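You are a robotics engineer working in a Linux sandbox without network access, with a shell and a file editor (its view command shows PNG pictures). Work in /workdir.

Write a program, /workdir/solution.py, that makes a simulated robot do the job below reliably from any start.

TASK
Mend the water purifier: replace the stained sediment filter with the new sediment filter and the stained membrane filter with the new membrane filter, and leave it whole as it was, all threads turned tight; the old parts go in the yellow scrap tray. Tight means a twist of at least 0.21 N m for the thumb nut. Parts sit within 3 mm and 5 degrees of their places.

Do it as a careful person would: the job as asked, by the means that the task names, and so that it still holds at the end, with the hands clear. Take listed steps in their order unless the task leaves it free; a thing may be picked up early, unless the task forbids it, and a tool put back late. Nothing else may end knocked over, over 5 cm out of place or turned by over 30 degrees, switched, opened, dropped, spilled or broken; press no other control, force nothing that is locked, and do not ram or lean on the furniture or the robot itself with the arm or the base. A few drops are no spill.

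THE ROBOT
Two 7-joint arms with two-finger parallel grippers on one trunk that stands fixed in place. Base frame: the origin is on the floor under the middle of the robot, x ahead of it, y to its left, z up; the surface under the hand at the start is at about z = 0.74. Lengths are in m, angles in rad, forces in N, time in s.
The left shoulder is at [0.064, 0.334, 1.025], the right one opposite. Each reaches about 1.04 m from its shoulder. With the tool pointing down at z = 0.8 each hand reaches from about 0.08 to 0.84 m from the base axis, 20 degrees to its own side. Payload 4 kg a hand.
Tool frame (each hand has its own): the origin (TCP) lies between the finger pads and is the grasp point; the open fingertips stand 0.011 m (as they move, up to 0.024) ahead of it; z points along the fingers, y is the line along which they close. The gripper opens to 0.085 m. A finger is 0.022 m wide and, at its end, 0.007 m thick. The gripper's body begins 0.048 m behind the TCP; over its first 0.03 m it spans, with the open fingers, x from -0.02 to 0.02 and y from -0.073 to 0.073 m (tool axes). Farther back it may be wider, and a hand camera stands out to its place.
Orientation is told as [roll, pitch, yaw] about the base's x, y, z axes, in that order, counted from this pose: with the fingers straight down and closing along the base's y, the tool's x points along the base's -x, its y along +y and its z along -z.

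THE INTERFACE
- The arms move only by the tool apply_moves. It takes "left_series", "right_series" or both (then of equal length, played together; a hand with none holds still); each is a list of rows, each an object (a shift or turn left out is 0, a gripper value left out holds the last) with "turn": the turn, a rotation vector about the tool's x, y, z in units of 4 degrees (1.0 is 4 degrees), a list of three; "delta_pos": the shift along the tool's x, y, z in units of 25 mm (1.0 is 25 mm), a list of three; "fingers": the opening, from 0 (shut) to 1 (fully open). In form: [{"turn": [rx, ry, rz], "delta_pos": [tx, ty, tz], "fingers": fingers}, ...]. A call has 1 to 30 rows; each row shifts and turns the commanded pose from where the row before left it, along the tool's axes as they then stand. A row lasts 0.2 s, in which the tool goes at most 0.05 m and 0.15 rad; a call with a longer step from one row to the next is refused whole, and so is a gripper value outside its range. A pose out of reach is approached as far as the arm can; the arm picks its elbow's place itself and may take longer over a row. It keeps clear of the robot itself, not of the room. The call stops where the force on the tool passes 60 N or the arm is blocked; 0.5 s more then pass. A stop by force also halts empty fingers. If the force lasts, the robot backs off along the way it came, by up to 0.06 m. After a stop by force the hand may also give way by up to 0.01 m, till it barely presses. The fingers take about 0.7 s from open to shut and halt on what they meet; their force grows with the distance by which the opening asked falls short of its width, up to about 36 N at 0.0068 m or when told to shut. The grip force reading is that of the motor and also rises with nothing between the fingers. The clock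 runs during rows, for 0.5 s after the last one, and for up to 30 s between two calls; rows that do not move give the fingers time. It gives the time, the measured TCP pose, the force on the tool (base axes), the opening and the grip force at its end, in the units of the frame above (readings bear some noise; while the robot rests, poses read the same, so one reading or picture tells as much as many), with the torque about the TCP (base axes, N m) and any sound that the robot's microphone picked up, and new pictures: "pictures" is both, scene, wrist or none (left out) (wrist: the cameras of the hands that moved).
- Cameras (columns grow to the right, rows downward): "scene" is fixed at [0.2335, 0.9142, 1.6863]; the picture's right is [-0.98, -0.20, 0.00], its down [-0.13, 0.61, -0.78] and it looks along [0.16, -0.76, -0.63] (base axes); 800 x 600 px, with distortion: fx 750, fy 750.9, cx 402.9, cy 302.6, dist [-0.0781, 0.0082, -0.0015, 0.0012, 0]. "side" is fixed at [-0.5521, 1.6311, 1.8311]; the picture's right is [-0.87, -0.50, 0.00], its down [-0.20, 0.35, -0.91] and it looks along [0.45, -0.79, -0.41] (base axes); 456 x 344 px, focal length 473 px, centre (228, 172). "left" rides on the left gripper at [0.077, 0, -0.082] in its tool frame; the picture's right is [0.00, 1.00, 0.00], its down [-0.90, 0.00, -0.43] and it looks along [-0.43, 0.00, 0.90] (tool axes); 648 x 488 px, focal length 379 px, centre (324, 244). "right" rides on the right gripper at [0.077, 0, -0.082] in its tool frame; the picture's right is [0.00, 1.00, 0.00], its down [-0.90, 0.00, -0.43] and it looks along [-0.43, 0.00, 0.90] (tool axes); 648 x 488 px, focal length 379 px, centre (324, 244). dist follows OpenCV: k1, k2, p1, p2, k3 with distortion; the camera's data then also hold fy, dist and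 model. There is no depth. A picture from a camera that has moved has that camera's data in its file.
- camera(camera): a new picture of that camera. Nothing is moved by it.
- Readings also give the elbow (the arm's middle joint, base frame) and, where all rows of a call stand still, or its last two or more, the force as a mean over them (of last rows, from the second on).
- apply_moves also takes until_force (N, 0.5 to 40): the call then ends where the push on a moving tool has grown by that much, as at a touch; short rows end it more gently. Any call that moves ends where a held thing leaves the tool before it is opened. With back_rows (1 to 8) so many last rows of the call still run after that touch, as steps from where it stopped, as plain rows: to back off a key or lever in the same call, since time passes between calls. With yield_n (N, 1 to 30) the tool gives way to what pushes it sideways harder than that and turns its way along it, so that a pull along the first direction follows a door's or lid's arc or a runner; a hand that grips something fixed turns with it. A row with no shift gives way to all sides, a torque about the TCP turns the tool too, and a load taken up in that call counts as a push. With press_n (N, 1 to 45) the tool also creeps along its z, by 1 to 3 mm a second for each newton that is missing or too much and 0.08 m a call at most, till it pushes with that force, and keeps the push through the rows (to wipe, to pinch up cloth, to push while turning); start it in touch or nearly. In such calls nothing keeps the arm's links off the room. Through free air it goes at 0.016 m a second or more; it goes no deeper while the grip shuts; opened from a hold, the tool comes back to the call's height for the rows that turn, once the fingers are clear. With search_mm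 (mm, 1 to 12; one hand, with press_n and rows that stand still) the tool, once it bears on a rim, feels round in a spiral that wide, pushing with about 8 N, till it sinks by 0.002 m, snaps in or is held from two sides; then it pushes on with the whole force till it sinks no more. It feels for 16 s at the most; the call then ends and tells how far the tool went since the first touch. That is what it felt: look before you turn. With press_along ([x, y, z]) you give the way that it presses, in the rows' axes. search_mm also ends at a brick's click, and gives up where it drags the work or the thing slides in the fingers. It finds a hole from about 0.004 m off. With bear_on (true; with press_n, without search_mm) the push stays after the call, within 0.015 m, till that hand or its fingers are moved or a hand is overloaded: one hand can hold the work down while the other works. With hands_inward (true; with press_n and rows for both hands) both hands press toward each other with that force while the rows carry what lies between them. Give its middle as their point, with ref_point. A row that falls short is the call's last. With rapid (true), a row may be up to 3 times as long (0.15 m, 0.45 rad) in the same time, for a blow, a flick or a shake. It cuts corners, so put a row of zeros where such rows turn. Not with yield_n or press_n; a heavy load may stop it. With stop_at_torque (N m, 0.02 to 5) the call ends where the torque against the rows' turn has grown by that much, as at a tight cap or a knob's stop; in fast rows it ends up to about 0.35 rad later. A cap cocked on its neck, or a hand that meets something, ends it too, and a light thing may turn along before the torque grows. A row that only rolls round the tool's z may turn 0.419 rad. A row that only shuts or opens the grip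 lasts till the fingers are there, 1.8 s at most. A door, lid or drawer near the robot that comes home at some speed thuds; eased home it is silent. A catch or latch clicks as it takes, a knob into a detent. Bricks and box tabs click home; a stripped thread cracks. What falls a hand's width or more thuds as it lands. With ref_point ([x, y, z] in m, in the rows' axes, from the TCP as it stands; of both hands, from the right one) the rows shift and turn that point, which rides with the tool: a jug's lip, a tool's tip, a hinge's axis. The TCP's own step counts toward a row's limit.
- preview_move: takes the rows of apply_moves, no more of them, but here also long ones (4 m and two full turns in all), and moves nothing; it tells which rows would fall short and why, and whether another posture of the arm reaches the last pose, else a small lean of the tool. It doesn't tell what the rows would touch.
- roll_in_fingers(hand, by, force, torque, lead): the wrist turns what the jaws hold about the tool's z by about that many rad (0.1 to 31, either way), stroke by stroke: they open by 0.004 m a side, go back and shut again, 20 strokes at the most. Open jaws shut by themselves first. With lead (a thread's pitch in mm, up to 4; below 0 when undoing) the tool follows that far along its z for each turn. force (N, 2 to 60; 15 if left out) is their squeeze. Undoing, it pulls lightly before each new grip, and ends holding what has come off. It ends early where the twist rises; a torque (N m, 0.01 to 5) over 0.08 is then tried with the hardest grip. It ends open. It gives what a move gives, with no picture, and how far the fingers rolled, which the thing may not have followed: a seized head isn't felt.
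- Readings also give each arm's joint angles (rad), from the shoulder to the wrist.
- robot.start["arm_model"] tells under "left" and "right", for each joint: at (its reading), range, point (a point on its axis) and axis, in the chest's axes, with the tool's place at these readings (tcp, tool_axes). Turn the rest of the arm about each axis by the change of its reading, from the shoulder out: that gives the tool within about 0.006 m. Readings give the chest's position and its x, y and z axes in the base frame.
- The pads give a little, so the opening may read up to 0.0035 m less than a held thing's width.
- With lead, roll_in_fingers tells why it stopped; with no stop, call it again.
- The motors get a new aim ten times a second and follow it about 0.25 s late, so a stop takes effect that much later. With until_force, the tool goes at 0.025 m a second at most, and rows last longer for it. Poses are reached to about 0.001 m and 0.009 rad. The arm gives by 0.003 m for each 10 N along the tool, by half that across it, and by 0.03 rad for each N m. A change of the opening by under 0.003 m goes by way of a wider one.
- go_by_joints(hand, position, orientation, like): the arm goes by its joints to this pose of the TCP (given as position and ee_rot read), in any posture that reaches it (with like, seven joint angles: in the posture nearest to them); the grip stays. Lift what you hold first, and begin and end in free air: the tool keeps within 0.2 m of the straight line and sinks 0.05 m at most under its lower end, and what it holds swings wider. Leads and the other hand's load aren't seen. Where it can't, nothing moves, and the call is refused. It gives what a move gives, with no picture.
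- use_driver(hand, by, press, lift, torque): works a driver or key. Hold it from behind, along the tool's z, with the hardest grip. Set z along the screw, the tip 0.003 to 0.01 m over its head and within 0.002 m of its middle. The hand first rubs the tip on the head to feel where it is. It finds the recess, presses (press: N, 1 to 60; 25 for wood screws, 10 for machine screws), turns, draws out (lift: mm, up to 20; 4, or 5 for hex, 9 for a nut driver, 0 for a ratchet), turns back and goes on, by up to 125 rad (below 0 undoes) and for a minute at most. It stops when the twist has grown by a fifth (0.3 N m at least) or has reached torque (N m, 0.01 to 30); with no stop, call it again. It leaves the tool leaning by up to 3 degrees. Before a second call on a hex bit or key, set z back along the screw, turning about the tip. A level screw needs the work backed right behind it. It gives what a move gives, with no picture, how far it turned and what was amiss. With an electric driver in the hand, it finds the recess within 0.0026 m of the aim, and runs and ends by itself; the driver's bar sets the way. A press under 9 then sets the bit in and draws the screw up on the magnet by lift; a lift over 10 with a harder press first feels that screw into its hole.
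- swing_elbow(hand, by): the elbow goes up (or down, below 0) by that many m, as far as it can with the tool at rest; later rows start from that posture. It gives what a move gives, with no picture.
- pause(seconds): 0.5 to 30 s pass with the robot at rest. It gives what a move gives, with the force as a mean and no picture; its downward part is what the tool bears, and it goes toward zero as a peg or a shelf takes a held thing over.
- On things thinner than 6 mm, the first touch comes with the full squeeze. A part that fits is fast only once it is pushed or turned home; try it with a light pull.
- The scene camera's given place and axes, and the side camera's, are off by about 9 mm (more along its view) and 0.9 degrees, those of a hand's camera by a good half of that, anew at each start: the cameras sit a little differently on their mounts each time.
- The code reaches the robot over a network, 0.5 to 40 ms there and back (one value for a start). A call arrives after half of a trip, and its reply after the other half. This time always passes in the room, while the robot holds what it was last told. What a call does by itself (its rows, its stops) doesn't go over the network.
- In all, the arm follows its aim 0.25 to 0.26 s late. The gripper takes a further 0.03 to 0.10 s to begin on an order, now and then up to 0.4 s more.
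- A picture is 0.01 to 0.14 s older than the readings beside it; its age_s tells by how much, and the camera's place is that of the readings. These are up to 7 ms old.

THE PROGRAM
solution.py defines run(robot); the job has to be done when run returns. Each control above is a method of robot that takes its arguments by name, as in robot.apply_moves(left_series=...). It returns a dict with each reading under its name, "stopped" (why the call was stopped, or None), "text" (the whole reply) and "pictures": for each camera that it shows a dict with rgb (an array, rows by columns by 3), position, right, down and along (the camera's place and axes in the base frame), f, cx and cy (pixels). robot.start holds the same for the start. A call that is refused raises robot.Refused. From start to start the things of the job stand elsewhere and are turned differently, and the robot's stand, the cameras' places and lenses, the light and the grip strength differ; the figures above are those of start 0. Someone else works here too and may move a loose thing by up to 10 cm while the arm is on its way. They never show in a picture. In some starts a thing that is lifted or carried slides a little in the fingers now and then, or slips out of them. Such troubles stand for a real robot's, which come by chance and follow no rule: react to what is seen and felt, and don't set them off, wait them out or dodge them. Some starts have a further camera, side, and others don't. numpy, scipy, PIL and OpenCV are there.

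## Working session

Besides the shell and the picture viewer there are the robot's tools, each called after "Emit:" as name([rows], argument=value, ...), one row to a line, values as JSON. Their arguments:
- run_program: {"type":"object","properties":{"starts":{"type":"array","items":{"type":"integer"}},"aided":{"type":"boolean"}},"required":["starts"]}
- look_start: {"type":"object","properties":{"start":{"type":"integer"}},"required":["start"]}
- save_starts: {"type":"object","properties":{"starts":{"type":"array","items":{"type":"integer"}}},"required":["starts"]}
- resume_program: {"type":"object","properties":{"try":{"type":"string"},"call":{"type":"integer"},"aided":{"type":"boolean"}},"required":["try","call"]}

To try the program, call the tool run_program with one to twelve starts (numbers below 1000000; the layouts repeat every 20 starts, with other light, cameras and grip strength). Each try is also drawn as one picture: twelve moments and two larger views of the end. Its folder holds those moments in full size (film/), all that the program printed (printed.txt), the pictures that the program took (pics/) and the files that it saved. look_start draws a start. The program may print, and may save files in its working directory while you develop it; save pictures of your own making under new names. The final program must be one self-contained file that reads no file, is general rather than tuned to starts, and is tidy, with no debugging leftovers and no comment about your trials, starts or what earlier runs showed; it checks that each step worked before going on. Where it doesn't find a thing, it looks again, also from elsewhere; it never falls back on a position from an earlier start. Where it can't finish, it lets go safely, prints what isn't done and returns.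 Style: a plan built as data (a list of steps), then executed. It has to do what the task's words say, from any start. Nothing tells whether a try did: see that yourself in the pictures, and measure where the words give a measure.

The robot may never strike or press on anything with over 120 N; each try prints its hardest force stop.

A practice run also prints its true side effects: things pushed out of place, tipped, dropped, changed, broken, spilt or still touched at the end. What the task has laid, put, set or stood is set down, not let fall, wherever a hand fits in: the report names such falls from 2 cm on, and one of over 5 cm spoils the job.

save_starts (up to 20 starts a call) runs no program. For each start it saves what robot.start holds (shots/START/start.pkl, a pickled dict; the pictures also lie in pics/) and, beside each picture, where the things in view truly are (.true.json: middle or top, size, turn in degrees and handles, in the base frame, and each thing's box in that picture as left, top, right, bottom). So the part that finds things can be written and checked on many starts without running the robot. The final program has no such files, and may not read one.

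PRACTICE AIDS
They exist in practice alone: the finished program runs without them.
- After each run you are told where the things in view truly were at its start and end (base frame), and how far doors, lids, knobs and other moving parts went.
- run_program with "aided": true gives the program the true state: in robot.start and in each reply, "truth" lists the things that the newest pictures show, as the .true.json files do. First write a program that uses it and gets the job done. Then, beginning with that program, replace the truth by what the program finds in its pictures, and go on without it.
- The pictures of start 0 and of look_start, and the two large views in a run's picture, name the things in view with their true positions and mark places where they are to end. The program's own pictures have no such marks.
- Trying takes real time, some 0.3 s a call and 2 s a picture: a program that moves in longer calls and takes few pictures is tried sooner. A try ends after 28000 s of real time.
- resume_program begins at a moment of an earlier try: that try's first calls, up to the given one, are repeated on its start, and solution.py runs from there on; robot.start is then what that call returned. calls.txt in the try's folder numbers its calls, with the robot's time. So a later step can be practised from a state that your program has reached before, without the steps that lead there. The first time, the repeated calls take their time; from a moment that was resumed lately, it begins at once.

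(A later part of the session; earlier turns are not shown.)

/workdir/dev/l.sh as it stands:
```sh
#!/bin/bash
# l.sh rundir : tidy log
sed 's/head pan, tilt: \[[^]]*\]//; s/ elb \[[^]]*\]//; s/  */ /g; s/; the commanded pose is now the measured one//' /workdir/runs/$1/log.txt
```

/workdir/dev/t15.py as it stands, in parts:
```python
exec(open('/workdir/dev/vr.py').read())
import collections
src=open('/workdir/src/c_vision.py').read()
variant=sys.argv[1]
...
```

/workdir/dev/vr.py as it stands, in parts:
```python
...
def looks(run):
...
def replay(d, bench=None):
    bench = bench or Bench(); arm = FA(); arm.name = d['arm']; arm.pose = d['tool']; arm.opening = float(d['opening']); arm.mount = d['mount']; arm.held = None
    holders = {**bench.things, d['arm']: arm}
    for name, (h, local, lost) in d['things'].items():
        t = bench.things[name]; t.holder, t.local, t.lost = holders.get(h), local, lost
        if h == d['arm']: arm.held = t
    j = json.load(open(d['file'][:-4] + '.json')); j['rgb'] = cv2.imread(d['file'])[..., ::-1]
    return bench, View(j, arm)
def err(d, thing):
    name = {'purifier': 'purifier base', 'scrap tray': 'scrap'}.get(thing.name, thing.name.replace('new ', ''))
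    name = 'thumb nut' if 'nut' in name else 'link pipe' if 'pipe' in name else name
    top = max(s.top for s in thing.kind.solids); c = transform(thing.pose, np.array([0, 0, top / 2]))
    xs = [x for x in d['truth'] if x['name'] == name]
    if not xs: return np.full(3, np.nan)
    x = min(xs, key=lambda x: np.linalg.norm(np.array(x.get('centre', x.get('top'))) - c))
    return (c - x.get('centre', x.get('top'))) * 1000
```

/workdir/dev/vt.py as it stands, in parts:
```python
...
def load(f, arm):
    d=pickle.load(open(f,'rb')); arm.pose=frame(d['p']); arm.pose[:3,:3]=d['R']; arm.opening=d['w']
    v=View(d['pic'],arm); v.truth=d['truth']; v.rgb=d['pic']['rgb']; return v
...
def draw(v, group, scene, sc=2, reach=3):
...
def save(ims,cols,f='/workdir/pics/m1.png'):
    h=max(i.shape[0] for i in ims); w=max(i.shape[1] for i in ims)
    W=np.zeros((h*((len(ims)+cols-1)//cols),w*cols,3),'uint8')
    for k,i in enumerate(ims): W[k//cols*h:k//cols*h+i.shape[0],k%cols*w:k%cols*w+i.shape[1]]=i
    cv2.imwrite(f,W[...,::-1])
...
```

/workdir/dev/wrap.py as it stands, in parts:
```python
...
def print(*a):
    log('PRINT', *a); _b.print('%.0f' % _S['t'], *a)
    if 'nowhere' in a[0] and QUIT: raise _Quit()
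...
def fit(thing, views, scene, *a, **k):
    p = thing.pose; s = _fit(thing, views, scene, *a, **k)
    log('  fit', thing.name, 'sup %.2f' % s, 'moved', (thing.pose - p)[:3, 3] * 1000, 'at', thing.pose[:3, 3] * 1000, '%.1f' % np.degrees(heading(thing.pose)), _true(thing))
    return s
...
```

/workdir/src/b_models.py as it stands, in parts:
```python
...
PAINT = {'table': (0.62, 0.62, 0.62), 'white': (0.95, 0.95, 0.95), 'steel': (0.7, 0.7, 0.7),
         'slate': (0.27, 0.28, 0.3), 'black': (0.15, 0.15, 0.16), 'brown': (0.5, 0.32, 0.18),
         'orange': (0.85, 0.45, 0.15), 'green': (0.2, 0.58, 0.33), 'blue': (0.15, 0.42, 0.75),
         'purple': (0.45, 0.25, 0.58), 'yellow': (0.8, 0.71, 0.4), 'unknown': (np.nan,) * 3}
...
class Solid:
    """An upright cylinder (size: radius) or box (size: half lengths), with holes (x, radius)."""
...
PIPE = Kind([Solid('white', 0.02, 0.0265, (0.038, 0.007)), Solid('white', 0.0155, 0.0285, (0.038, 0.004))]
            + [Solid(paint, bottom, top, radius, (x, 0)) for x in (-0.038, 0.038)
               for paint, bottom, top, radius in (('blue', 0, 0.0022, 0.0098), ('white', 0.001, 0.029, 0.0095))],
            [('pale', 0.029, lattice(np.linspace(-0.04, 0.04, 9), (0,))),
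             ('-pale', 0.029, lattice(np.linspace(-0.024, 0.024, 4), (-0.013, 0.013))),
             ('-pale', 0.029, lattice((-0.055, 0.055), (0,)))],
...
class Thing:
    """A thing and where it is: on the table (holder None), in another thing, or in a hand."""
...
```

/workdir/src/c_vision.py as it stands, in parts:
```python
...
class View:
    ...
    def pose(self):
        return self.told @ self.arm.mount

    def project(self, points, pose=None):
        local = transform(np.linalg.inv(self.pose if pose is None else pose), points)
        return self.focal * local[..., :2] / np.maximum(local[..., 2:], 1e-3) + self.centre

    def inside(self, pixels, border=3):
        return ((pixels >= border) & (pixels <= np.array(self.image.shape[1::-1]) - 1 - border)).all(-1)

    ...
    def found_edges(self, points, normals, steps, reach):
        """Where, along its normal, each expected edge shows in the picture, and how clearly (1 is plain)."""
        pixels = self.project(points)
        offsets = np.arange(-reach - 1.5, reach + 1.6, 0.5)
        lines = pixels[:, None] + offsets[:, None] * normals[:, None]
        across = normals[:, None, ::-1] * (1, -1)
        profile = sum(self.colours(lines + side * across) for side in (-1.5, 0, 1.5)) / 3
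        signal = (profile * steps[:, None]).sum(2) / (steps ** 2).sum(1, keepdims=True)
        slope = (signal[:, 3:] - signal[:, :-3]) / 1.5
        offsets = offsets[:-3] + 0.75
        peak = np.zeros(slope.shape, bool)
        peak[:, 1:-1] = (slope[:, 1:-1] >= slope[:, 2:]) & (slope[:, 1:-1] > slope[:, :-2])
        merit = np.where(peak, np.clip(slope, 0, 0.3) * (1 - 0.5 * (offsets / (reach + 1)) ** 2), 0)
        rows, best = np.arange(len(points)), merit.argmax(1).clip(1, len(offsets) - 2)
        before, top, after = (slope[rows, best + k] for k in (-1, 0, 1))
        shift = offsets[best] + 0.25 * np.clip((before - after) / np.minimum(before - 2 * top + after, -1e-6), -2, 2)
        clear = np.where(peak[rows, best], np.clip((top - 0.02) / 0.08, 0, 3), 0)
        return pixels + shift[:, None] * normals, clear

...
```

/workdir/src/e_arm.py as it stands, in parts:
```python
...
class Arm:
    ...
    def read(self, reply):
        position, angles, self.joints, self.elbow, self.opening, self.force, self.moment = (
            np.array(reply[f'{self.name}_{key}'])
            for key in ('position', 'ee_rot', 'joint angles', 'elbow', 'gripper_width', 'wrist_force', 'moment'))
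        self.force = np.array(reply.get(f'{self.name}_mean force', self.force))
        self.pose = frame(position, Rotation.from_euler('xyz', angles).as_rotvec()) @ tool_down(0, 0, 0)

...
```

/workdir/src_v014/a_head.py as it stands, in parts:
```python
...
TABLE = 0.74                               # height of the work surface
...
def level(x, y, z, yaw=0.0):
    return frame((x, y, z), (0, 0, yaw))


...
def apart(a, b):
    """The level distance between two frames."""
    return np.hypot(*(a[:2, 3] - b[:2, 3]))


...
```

```bash
cd /workdir && dev/l.sh 022_start32 | awk '/STEP 18/,0' | sed 's/rot \[[^]]*\]//; s/ M \[[^]]*\]//' | grep -E "fit second pipe|PRINT|LOOK.*held|until_force=2|grip" | cut -c1-135 | head -60; dev/l.sh 022_start32 | awk '/STEP 11/,/STEP 12/' | sed 's/rot \[[^]]*\]//' | grep -E "PRINT|LOOK.*held|until_force=2|press_n" | cut -c1-135 | head -24
```

```text
 687 1189.3 r grip [ 388.4 -511. 990. ]  F [0.9, 0.1, -1.1] w 0.0399
 689 1190.4 fit second pipe sup 0.99 moved [-0.2 -0.5 -0. ] at [ 388.3 -511.1 740. ] -90.0 err [ 0.3 -0.1 -0.5] 0.0 tilt 0
 692 1195.1 fit second pipe sup 0.51 moved [-0.1 0.2 -0. ] at [ 388.2 -510.9 740. ] -89.9 err [ 0.2 0.1 -0.5] 0.1 tilt 0
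 695 1199.9 r grip [ 389. -510.8 771.2]  F [-0.4, 0.9, 0.0] w 0.0138
 700 1209.9 LOOK right held second pipe err [-0.2 -0.1 -0.9] -0.1 tilt 0
 704 1214.5 LOOK right held second pipe err [-0.6 -0.7 -1.3] -0.1 tilt 0
 706 1221.1 r rows30 until_force=2 [ 377.6 -284.4 952.9]  F [0.6, -0.8, 0.4] w 0.0138 FORCE
 710 1226.3 r rows19 until_force=2 [ 376.8 -284.3 953.1]  F [-0.2, 0.2, -0.2] w 0.0138 FORCE
 714 1231.6 r rows18 until_force=2 [ 377.1 -284.7 952.7]  F [0.3, 0.2, 0.3] w 0.0138 FORCE
 717 1236.1 r rows19 until_force=2 [ 377.1 -285.2 952.9]  F [-0.2, 0.7, 0.2] w 0.0138 FORCE
 721 1241.3 r rows18 until_force=2 [ 376.7 -283.2 952.6]  F [0.3, 0.1, -0.8] w 0.0138 FORCE
 725 1246.7 r rows18 until_force=2 [ 376.5 -283.1 952.4]  F [0.5, 0.5, 1.0] w 0.0138 FORCE
 729 1251.8 r rows18 until_force=2 [ 377. -283.3 952.8]  F [0.3, 0.8, 0.6] w 0.0138 FORCE
 736 1261.5 LOOK right held second pipe err [ 0.4 -0.5 2.3] -0.0 tilt 0
 739 1269.0 r grip [505.1 -79.5 774.5]  F [0.7, -0.5, 1.0] w 0.0403
 742 1272.5 fit second pipe sup 0.54 moved [ 0.9 -0.9 -0. ] at [506.1 -80.6 740. ] -75.0 err [ 1.1 -1.6 -0.5] -0.0 tilt 0
 742 1272.5 PRINT put_in: the second pipe does not go into its place
 744 1274.3 r grip [506.2 -80.6 989.5]  F [0.1, 0.0, 0.4] w 0.0403
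 746 1275.3 fit second pipe sup 0.55 moved [-0.1 0. -0. ] at [506.1 -80.6 740. ] -75.2 err [ 1.1 -1.6 -0.5] -0.2 tilt 0
 749 1280.3 fit second pipe sup 0.49 moved [-0.5 0.8 -0. ] at [505.5 -79.7 740. ] -75.1 err [ 0.5 -0.7 -0.5] -0.1 tilt 0
 752 1285.2 r grip [504.7 -79.9 770.9]  F [0.0, -0.2, 0.0] w 0.0139
 757 1295.2 LOOK right held second pipe err [ 0.5 -0.3 -1.1] -0.1 tilt 0
 761 1299.8 LOOK right held second pipe err [-0.3 -0.3 -1.4] -0.0 tilt 0
 763 1306.3 r rows30 until_force=2 [ 377. -284.9 952.8]  F [-0.6, 0.6, -0.4] w 0.0133 FORCE
 766 1310.9 r rows19 until_force=2 [ 376.6 -284.4 952.6]  F [0.2, -0.6, 0.5] w 0.0133 FORCE
 769 1315.3 r rows19 until_force=2 [ 376.5 -284.6 952.8]  F [-1.0, -0.1, 0.8] w 0.0133 FORCE
 772 1319.8 r rows19 until_force=2 [ 376.4 -285.3 952.8]  F [-0.5, 0.4, 1.3] w 0.0133 FORCE
 775 1324.3 r rows19 until_force=2 [ 376. -285.7 952.7]  F [0.5, 0.4, 0.2] w 0.0133 FORCE
 779 1329.4 r rows19 until_force=2 [ 375.4 -285.6 952.7]  F [-0.5, -0.5, 0.1] w 0.0133 FORCE
 782 1333.9 r rows19 until_force=2 [ 375.7 -285.6 952.7]  F [0.0, -0.9, 0.2] w 0.0133 FORCE
 789 1343.4 LOOK right held second pipe err [-0.3 -0.8 -1.4] -0.2 tilt 1
 792 1351.3 r grip [504.7 -79.5 771. ]  F [-0.8, 0.2, -0.3] w 0.0406
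 795 1354.6 fit second pipe sup 0.65 moved [ 0.6 -0.5 -0. ] at [506. -79.4 740. ] -75.2 err [ 1. -0.4 -0.5] -0.2 tilt 0
 795 1354.6 PRINT put_in: the second pipe does not go into its place
 797 1356.5 r grip [506. -79.5 990.1]  F [-0.5, -0.1, -0.2] w 0.0406
 799 1357.5 fit second pipe sup 0.54 moved [-0. -0.3 -0. ] at [505.9 -79.7 740. ] -75.3 err [ 0.9 -0.7 -0.5] -0.3 tilt 0
 802 1362.5 fit second pipe sup 0.49 moved [-0. 1. -0.] at [505.9 -78.8 740. ] -75.2 err [ 0.9 0.2 -0.5] -0.2 tilt 0
 805 1367.3 r grip [505.4 -78.9 771.2]  F [-0.6, 1.4, -0.3] w 0.0137
 810 1377.0 LOOK right held second pipe err [-0.3 -0.6 -1.1] -0.1 tilt 0
 814 1381.4 LOOK right held second pipe err [-0.4 -0.3 -1.4] -0.0 tilt 0
 816 1387.7 r rows30 until_force=2 [ 376.5 -284.4 953. ]  F [0.3, 1.1, 1.3] w 0.0137 FORCE
 819 1392.3 r rows19 until_force=2 [ 376.9 -284.7 953. ]  F [0.1, 0.3, 0.8] w 0.0137 FORCE
 822 1396.8 r rows19 until_force=2 [ 376.8 -285.2 953.3]  F [-0.3, 0.6, -0.9] w 0.0137 FORCE
 826 1402.0 r rows18 until_force=2 [ 376.6 -284.1 953. ]  F [0.0, -0.1, 0.7] w 0.0137 FORCE
 829 1406.5 r rows19 until_force=2 [ 376.6 -283.2 952.6]  F [0.0, 0.4, -0.5] w 0.0137 FORCE
 833 1411.7 r rows18 until_force=2 [ 377.2 -282.6 952.2]  F [0.3, 0.1, 0.7] w 0.0137 FORCE
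 837 1417.1 r rows18 until_force=2 [ 377. -282.3 951.8]  F [-0.1, 0.6, 0.3] w 0.0137 FORCE
 844 1426.5 LOOK right held second pipe err [-0. 0.4 -0.6] -0.0 tilt 0
 845 1430.6 PRINT put_in: the second pipe slipped out of the fingers
 846 1431.9 r grip [507.3 -78.5 803.1]  F [0.0, -0.3, -0.4] w 0.0441
 850 1440.0 fit second pipe sup 0.35 moved [ 3.6 -5.2 -0. ] at [505.6 -78.2 740. ] -75.0 err [ 0.6 -0.2 -0.5] 0.0 tilt 0
 850 1440.0 fit second pipe sup 0.21 moved [ 1.6 0.4 -0. ] at [ 302.6 -123.6 740. ] -89.8 err [-202.4 -45.6 -0.5] -14.8 tilt 0
 850 1440.0 fit second pipe sup 0.44 moved [ 1.2 3.2 -0. ] at [ 302.2 -195.8 740. ] -91.1 err [-194.8 26.2 -0.5] 2.9 tilt 0
 850 1440.0 PRINT put_in: the second pipe is out of reach
 850 1440.0 PRINT put_in: the second pipe is out of reach
 850 1440.0 PRINT put_in: the second pipe is out of reach
 851 1441.3 PRINT Not done: put_in second pipe; put_in first pipe; withdraw
 345 623.6 LOOK right held new membrane filter err [0.5 0.7 8.8] 0.0 tilt 0
 349 630.1 LOOK right held new membrane filter err [0.2 0.7 9.3] 0.0 tilt 0
 351 637.8 r rows30 until_force=2 [ 377.5 -245. 895.4]  F [-0.7, 0.3, -1.0] M [-0.03, -0.01, 0.0] w 0.0509 FORCE
 352 640.3 r rows10 press_n=2 [ 377.3 -245.4 895.4]  F [-1.3, 0.0, -0.5] M [0.06, 0.0, 0.02] w 0.0509
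 355 643.0 r rows16 until_force=2 [ 377.1 -245.1 895.8]  F [-0.9, 0.1, -1.6] M [0.02, 0.02, 0.04] w 0.0509 FORCE
 356 645.5 r rows10 press_n=2 [ 377.6 -244.9 895.3]  F [-0.6, -0.3, -0.3] M [0.03, -0.02, -0.01] w 0.0509
 358 647.5 r rows15 until_force=2 [ 377.6 -244.9 895.8]  F [-0.2, -0.4, -2.1] M [-0.03, -0.01, -0.03] w 0.0509 FORCE
 359 650.0 r rows10 press_n=2 [ 377.4 -245.2 895.4]  F [-0.1, 1.4, -0.1] M [0.06, -0.01, -0.02] w 0.0509
 362 652.6 r rows16 until_force=2 [ 377.3 -245.3 895.8]  F [-0.9, 0.8, -2.0] M [0.05, 0.04, 0.01] w 0.0509 FORCE
 363 655.2 r rows10 press_n=2 [ 377.6 -245.9 895.5]  F [0.0, 1.2, 0.6] M [0.03, 0.01, 0.01] w 0.0509
 366 657.8 r rows16 until_force=2 [ 377.7 -245.7 895.9]  F [0.5, 0.1, -2.5] M [-0.03, -0.02, 0.01] w 0.0509 FORCE
 367 660.3 r rows10 press_n=2 [ 378.2 -245. 895.5]  F [-1.7, -0.3, -0.7] M [-0.01, 0.08, 0.03] w 0.0509
 370 663.0 r rows16 until_force=2 [ 378.1 -245.2 895.8]  F [-0.2, -0.9, -2.2] M [0.01, 0.06, -0.01] w 0.0509 FORCE
 371 665.5 r rows10 press_n=2 [ 378. -244.5 895.4]  F [-0.7, 0.3, 0.5] M [-0.05, 0.04, 0.01] w 0.0509
 374 668.1 r rows16 until_force=2 [ 377.8 -244.9 895.4]  F [0.1, -0.1, -1.5] M [-0.01, 0.01, 0.01] w 0.0509 FORCE
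 375 670.7 r rows10 press_n=2 [ 377.3 -244.6 895.4]  F [0.0, 0.3, 0.7] M [0.01, -0.02, 0.03] w 0.0509
 380 678.6 LOOK right held new membrane filter err [-0. 0.2 9.1] 0.0 tilt 0
 386 689.3 PRINT put_in: the new membrane filter does not go into its place
 401 713.4 LOOK right held new membrane filter err [ 0.6 -0.3 -0.5] 0.0 tilt 0
 405 719.8 LOOK right held new membrane filter err [ 0.3 -0.1 0.1] 0.0 tilt 0
 407 726.3 r rows30 until_force=2 [ 378.8 -245.6 903.5]  F [0.4, 0.2, -1.6] M [-0.02, 0.0, 0.01] w 0.0519 FORCE
 408 728.9 r rows10 press_n=2 [ 378.1 -245.5 897. ]  F [1.2, -1.0, -2.6] M [0.03, -0.01, -0.02] w 0.0519
 410 732.7 r rows16 until_force=2 [ 377.8 -245.6 886.7]  F [-0.3, -0.1, -2.3] M [0.07, 0.05, 0.03] w 0.0519 FORCE
```

```bash
cd /workdir && for s in 21 22 24 25 27 28 29 30 31 32 33 37; do grep -h "fit purifier" runs/022_start$s/log.txt | sed 's/.*sup \([0-9.]*\).*err \[ *\([-0-9.]*\) *\([-0-9.]*\) *[-0-9.]*\] \([-0-9.]*\).*/\1 \2 \3 \4/' | grep -v fit | python3 -c "
import sys,numpy as np
a=np.loadtxt(sys.stdin); np.set_printoptions(precision=2,suppress=True)
print($s,len(a),'first',a[0],'mean',a.mean(0),'sd',a.std(0),'minsup',a[:,0].min(),'max',np.abs(a[:,1:3]).max(0))"; done; dev/l.sh 022_start32 | awk '$1>=700 && $1<=704' | cut -c1-150; for s in 21 22 24 25 27 28 29 30 31 32 33 37; do echo -n "$s: "; awk '/STEP/{if(n)printf "%s(%d) ",s,n; s=$6" "$7" "$8; n=0} /press_n/{n++} END{if(n)printf "%s(%d)",s,n; print ""}' runs/022_start$s/log.txt; done
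```

```text
22 3 first [ 0.77 -0.   -1.    0.4 ] mean [ 0.76  0.   -1.    0.5 ] sd [0.1  0.   0.   0.14] minsup 0.63 max [0. 1.]
28 4 first [ 0.89 -0.    0.    0.3 ] mean [ 0.78  0.5  -0.25  0.28] sd [0.16 0.5  0.43 0.16] minsup 0.5 max [1. 1.]
31 2 first [0.51 1.   0.   0.2 ] mean [0.69 1.   0.   0.2 ] sd [0.18 0.   0.   0.  ] minsup 0.51 max [1. 0.]
37 2 first [ 0.69  0.   -1.    0.4 ] mean [ 0.71  0.5  -0.5   0.35] sd [0.02 0.5  0.5  0.05] minsup 0.69 max [1. 1.]
 700 1209.9 LOOK right held second pipe err [-0.2 -0.1 -0.9] -0.1 tilt 0
 700 1209.9 fit purifier sup 0.73 moved [0.8 0.4 0. ] at [ 377.9 -205.7 740. ] -90.1 err [ 0.9 -0.7 0. ] -0.1 tilt 0
 701 1212.7 r joints [ 377.5 -281.3 990.2] rot [0.0, -0.002, -1.573] F [0.9, -0.2, 0.7] M [-0.01, 0.01, -0.03] w 0.0138
 702 1213.5 r rows1 [ 377.2 -281.6 978.1] rot [-0.002, -0.002, -1.573] F [-0.1, 0.7, -0.5] M [-0.02, 0.01, 0.01] w 0.0138
 704 1214.5 LOOK right held second pipe err [-0.6 -0.7 -1.3] -0.1 tilt 0
 704 1214.5 fit purifier sup 0.83 moved [-0.2 -2.4 -0. ] at [ 377.6 -208.1 740. ] -90.0 err [ 0.6 -3.1 0. ] -0.0 tilt 0
 704 1214.5 fit scrap tray sup 0.45 moved [ 9.7 -2.7 -0. ] at [ 566. -383.5 740. ] 88.3 err [11. -1.5 18.5] 0.3 tilt None
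21: clamp plate cpu(4) 
22: clamp plate cpu(3) second nut cpu(1) second pipe cpu(5) first pipe cpu(1) 
24: clamp plate cpu(2) second nut cpu(1) first nut cpu(1) second pipe cpu(2) 
25: second pipe cpu(3) first pipe cpu(2) 
27: clamp plate cpu(1) 
28: clamp plate cpu(3) second nut cpu(2) second pipe cpu(1) first pipe cpu(2) 
29: clamp plate cpu(3) second nut cpu(1) 
30: clamp plate cpu(2) second nut cpu(1) first pipe cpu(1) 
31: clamp plate cpu(5) second nut cpu(1) second pipe cpu(2) first pipe cpu(1) 
32: new membrane filter(8) clamp plate cpu(4) second nut cpu(1) second pipe cpu(21) 
33: clamp plate cpu(3) first nut cpu(1) second pipe cpu(2) 
37: new membrane filter(1) clamp plate cpu(3) second nut cpu(1) second pipe cpu(1) <string>:3: UserWarning: loadtxt: input contained no data: "<_io.TextIOWrapper name='<stdin>' mode='r' encoding='utf-8'>"
Traceback (most recent call last):
  File "<string>", line 4, in <module>
    print(21,len(a),'first',a[0],'mean',a.mean(0),'sd',a.std(0),'minsup',a[:,0].min(),'max',np.abs(a[:,1:3]).max(0))
                            ~^^^
IndexError: index 0 is out of bounds for axis 0 with size 0
<string>:3: UserWarning: loadtxt: input contained no data: "<_io.TextIOWrapper name='<stdin>' mode='r' encoding='utf-8'>"
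Traceback (most recent call last):
  File "<string>", line 4, in <module>
    print(24,len(a),'first',a[0],'mean',a.mean(0),'sd',a.std(0),'minsup',a[:,0].min(),'max',np.abs(a[:,1:3]).max(0))
                            ~^^^
IndexError: index 0 is out of bounds for axis 0 with size 0
<string>:3: UserWarning: loadtxt: input contained no data: "<_io.TextIOWrapper name='<stdin>' mode='r' encoding='utf-8'>"
Traceback (most recent call last):
  File "<string>", line 4, in <module>
    print(25,len(a),'first',a[0],'mean',a.mean(0),'sd',a.std(0),'minsup',a[:,0].min(),'max',np.abs(a[:,1:3]).max(0))
                            ~^^^
IndexError: index 0 is out of bounds for axis 0 with size 0
<string>:3: UserWarning: loadtxt: input contained no data: "<_io.TextIOWrapper name='<stdin>' mode='r' encoding='utf-8'>"
Traceback (most recent call last):
  File "<string>", line 4, in <module>
    print(27,len(a),'first',a[0],'mean',a.mean(0),'sd',a.std(0),'minsup',a[:,0].min(),'max',np.abs(a[:,1:3]).max(0))
                            ~^^^
IndexError: index 0 is out of bounds for axis 0 with size 0
<string>:3: UserWarning: loadtxt: input contained no data: "<_io.TextIOWrapper name='<stdin>' mode='r' encoding='utf-8'>"
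Traceback (most recent call last):
  File "<string>", line 4, in <module>
    print(29,len(a),'first',a[0],'mean',a.mean(0),'sd',a.std(0),'minsup',a[:,0].min(),'max',np.abs(a[:,1:3]).max(0))
                            ~^^^
IndexError: index 0 is out of bounds for axis 0 with size 0
<string>:3: UserWarning: loadtxt: input contained no data: "<_io.TextIOWrapper name='<stdin>' mode='r' encoding='utf-8'>"
Traceback (most recent call last):
  File "<string>", line 4, in <module>
    print(30,len(a),'first',a[0],'mean',a.mean(0),'sd',a.std(0),'minsup',a[:,0].min(),'max',np.abs(a[:,1:3]).max(0))
                            ~^^^
IndexError: index 0 is out of bounds for axis 0 with size 0
<string>:3: UserWarning: loadtxt: input contained no data: "<_io.TextIOWrapper name='<stdin>' mode='r' encoding='utf-8'>"
Traceback (most recent call last):
  File "<string>", line 4, in <module>
    print(32,len(a),'first',a[0],'mean',a.mean(0),'sd',a.std(0),'minsup',a[:,0].min(),'max',np.abs(a[:,1:3]).max(0))
                            ~^^^
IndexError: index 0 is out of bounds for axis 0 with size 0
<string>:3: UserWarning: loadtxt: input contained no data: "<_io.TextIOWrapper name='<stdin>' mode='r' encoding='utf-8'>"
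Traceback (most recent call last):
  File "<string>", line 4, in <module>
    print(33,len(a),'first',a[0],'mean',a.mean(0),'sd',a.std(0),'minsup',a[:,0].min(),'max',np.abs(a[:,1:3]).max(0))
                            ~^^^
IndexError: index 0 is out of bounds for axis 0 with size 0
```

```bash
cd /workdir && cat > dev/t13.py <<'EOF'
exec(open('/workdir/dev/vr.py').read())
ims=[]
for run,n in (('022_start32',704),('022_start33',759)):
    d=looks(run)[n]; B,v=replay(d); p=B.base if n==704 else B.things['first pipe']
    s=fit(p,[v],B.scene); print(s,err(d,p), p.pose[:3,3])
    im=draw(v,[p]+[o for o in B.scene if o.holder is p],B.scene,2)
    ims.append(im[:,250:1050])
save(ims,4)
EOF
OMP_NUM_THREADS=1 python3 dev/t13.py
```

```text
0.8277209571277261 [ 0.6 -3.1  0. ] [ 0.4 -0.2  0.7]
0.29767999942808604 [-4.2  8.1 -0.5] [0.6 0.  0.7]
```

View /workdir/pics/m1.png

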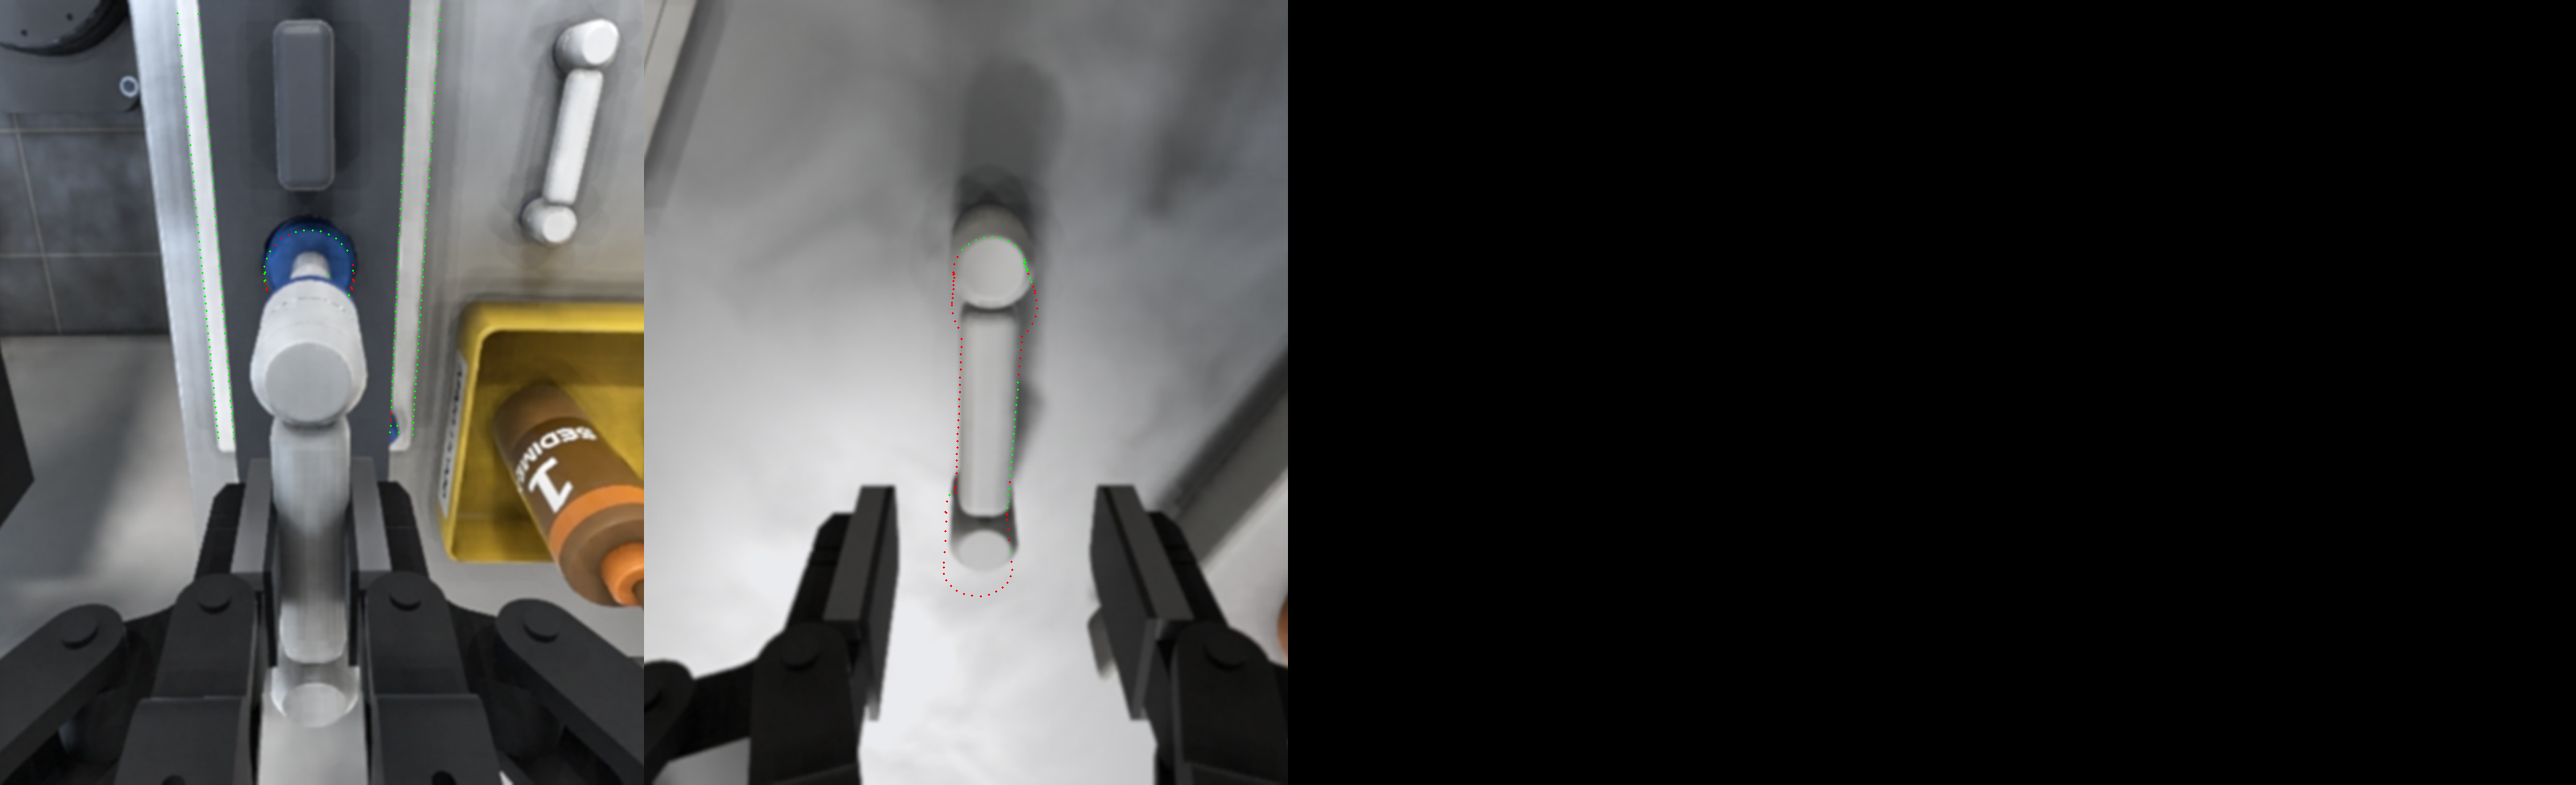

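```bash
cd /workdir && cat > dev/t17.py <<'EOF'
exec(open('/workdir/dev/vr.py').read())
ims=[]; data=[]
for run in sorted(p.split('/')[-1] for p in glob.glob('/workdir/runs/022_*')+glob.glob('/workdir/runs/014_*')):
    got=[]
    for n,d in looks(run).items():
        for x in d['truth']:
            if x['name']=='link pipe' and x['centre'][2]<0.76:
                c=np.array(x['centre']); B,v=replay(d); dist=np.linalg.norm(v.pose[:3,3]-c); px=v.project(c)
                if v.inside(px,50) and dist<0.62:
                    data.append((run,n,x,dist))
                    off=np.hypot(*(c-d['tool'][:3,3])[:2])
                    if off<0.02 and not v.arm.held: got.append((dist,n,v,px))
    got.sort(key=lambda g:g[0])
    for dist,n,v,px in ([got[0],got[-1]] if got else []):
        im=(255*(v.image/1.15).clip(0,1)**0.8).astype('uint8'); h=int(26/dist); u,w=px.astype(int)
        im=cv2.getRectSubPix(im,(h,2*h),(float(u),float(w))); im=cv2.resize(im,(150,300),interpolation=cv2.INTER_CUBIC)
        cv2.putText(im,run[9:]+' %d'%n,(2,14),0,.5,(255,0,0)); ims.append(im)
save(ims,10); pickle.dump(data,open('/workdir/dev/pipes.pkl','wb')); print(len(data))
EOF
OMP_NUM_THREADS=1 python3 dev/t17.py
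```

```text
880
```

View /workdir/pics/m1.png

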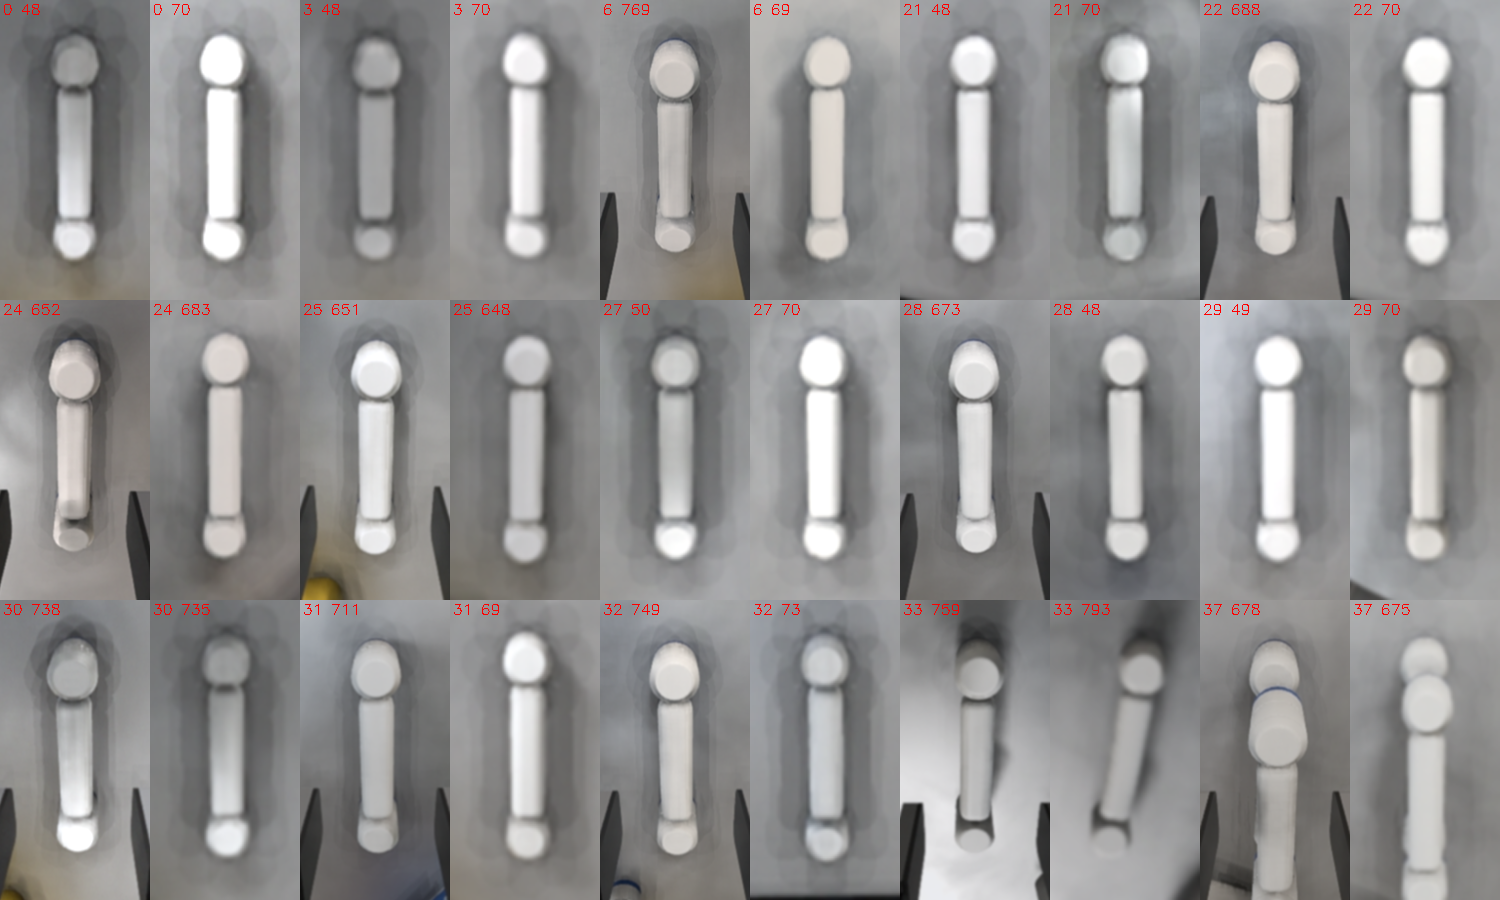

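```bash
cd /workdir && cat > dev/t18.py <<'EOF'
exec(open('/workdir/dev/vr.py').read())
import functools
looks=functools.lru_cache(None)(looks)
variant=sys.argv[1]
src=open('/workdir/src/c_vision.py').read()
if 'abs' in variant:
    k=float(variant.split('abs')[1][:3])
    src=src.replace("        offsets = offsets[:-3] + 0.75\n","        offsets = offsets[:-3] + 0.75\n        slope = np.maximum(slope, -%f * slope)\n"%k)
exec(src)
PAINT['snow']=(1.2,1.2,1.2)
if 'top' in variant:
    PIPE.solids+= [Solid('snow',0.0289,0.0291,0.0085,(x,0)) for x in (-0.038,0.038)]
if 'gap' in variant:
    PIPE.solids[0:2]=[Solid('white', 0.02, 0.0265, (0.0275, 0.007)), Solid('white', 0.0155, 0.0285, (0.0275, 0.004))]
data=[x for x in pickle.load(open('/workdir/dev/pipes.pkl','rb')) if x[3]<0.36 and x[0]!='022_start37']
rng=np.random.default_rng(0); R=[]
for run,n,x,dist in data:
    d=looks(run)[n]; T=level(*x['centre'][:2],TABLE,np.radians(x['yaw']))
    if np.hypot(*(T-d['tool'])[:2,3])>0.03: continue
    B,v=replay(d)
    if v.arm.held: continue
    p=Thing('p',PIPE,None,T); S=[t for t in B.scene if t.kind is not PIPE]+[p]; row=[run=='022_start33' and n>750 and d['arm']=='left',dist]
    for off in ((0,0,0,0),(0.004,-0.003,0,0.05),(-0.004,0.003,0,-0.05),(0.02,0,0,0),(-0.02,0,0,0),(0.07,0.01,0,0)):
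        p.local=T@level(*off); s=fit(p,[v],S); row+=[s,1000*apart(p.local,T)]
    R.append(row)
R=np.array(R)
for name,m in (('glare',R[:,0]>0),('far',(R[:,0]==0)&(R[:,1]>.24)),('near',(R[:,0]==0)&(R[:,1]<=.24))):
    a=R[m]; s=a[:,2:8:2]; e=a[:,3:8:2]; f=a[:,8::2][a[:,9::2]>4]
    print(variant,name,m.sum(),'sup min/10/50 %.2f %.2f %.2f'%tuple(np.percentile(s,[0,10,50])),'err 50/90/max %.1f %.1f %.1f'%tuple(np.percentile(e,[50,90,100])),'false sup 50/90/max %.2f %.2f %.2f'%tuple(np.percentile(f,[50,90,100])))
EOF
export OMP_NUM_THREADS=1; (for v in base abs1.0 top; do python3 dev/t18.py $v; done > /tmp/a.txt & for v in abs0.5 abs1.0top abs0.5top; do python3 dev/t18.py $v; done > /tmp/b.txt; wait); cat /tmp/a.txt /tmp/b.txt
```

```text
base glare 9 sup min/10/50 0.13 0.26 0.48 err 50/90/max 6.7 9.2 11.9 false sup 50/90/max 0.18 0.33 0.36
base far 48 sup min/10/50 0.36 0.54 0.62 err 50/90/max 1.1 1.7 5.8 false sup 50/90/max 0.25 0.44 0.52
base near 18 sup min/10/50 0.47 0.48 0.50 err 50/90/max 0.8 1.5 1.7 false sup 50/90/max 0.12 0.20 0.35
abs1.0 glare 9 sup min/10/50 0.16 0.36 0.54 err 50/90/max 5.6 7.9 8.4 false sup 50/90/max 0.19 0.36 0.39
abs1.0 far 48 sup min/10/50 0.41 0.54 0.64 err 50/90/max 1.1 1.7 1.9 false sup 50/90/max 0.26 0.51 0.63
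abs1.0 near 18 sup min/10/50 0.52 0.57 0.74 err 50/90/max 0.8 1.5 1.7 false sup 50/90/max 0.13 0.31 0.61
top glare 9 sup min/10/50 0.21 0.23 0.52 err 50/90/max 1.8 2.1 9.2 false sup 50/90/max 0.21 0.31 0.32
top far 48 sup min/10/50 0.44 0.53 0.60 err 50/90/max 1.2 2.0 2.3 false sup 50/90/max 0.26 0.36 0.52
top near 18 sup min/10/50 0.38 0.46 0.62 err 50/90/max 1.0 1.5 1.7 false sup 50/90/max 0.11 0.23 0.40
abs0.5 glare 9 sup min/10/50 0.11 0.20 0.52 err 50/90/max 6.0 7.8 8.1 false sup 50/90/max 0.20 0.36 0.40
abs0.5 far 48 sup min/10/50 0.38 0.54 0.62 err 50/90/max 1.1 1.7 5.8 false sup 50/90/max 0.25 0.46 0.60
abs0.5 near 18 sup min/10/50 0.52 0.52 0.67 err 50/90/max 0.8 1.5 1.7 false sup 50/90/max 0.12 0.29 0.44
abs1.0top glare 9 sup min/10/50 0.32 0.43 0.59 err 50/90/max 1.5 1.9 2.5 false sup 50/90/max 0.24 0.33 0.35
abs1.0top far 48 sup min/10/50 0.44 0.55 0.63 err 50/90/max 1.3 2.0 2.4 false sup 50/90/max 0.30 0.38 0.52
abs1.0top near 18 sup min/10/50 0.46 0.59 0.70 err 50/90/max 1.1 1.6 1.8 false sup 50/90/max 0.14 0.24 0.35
abs0.5top glare 9 sup min/10/50 0.41 0.43 0.54 err 50/90/max 1.6 1.9 1.9 false sup 50/90/max 0.23 0.31 0.33
abs0.5top far 48 sup min/10/50 0.44 0.54 0.61 err 50/90/max 1.2 2.0 2.4 false sup 50/90/max 0.29 0.37 0.49
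abs0.5top near 18 sup min/10/50 0.44 0.52 0.70 err 50/90/max 1.0 1.6 1.8 false sup 50/90/max 0.14 0.22 0.37
```

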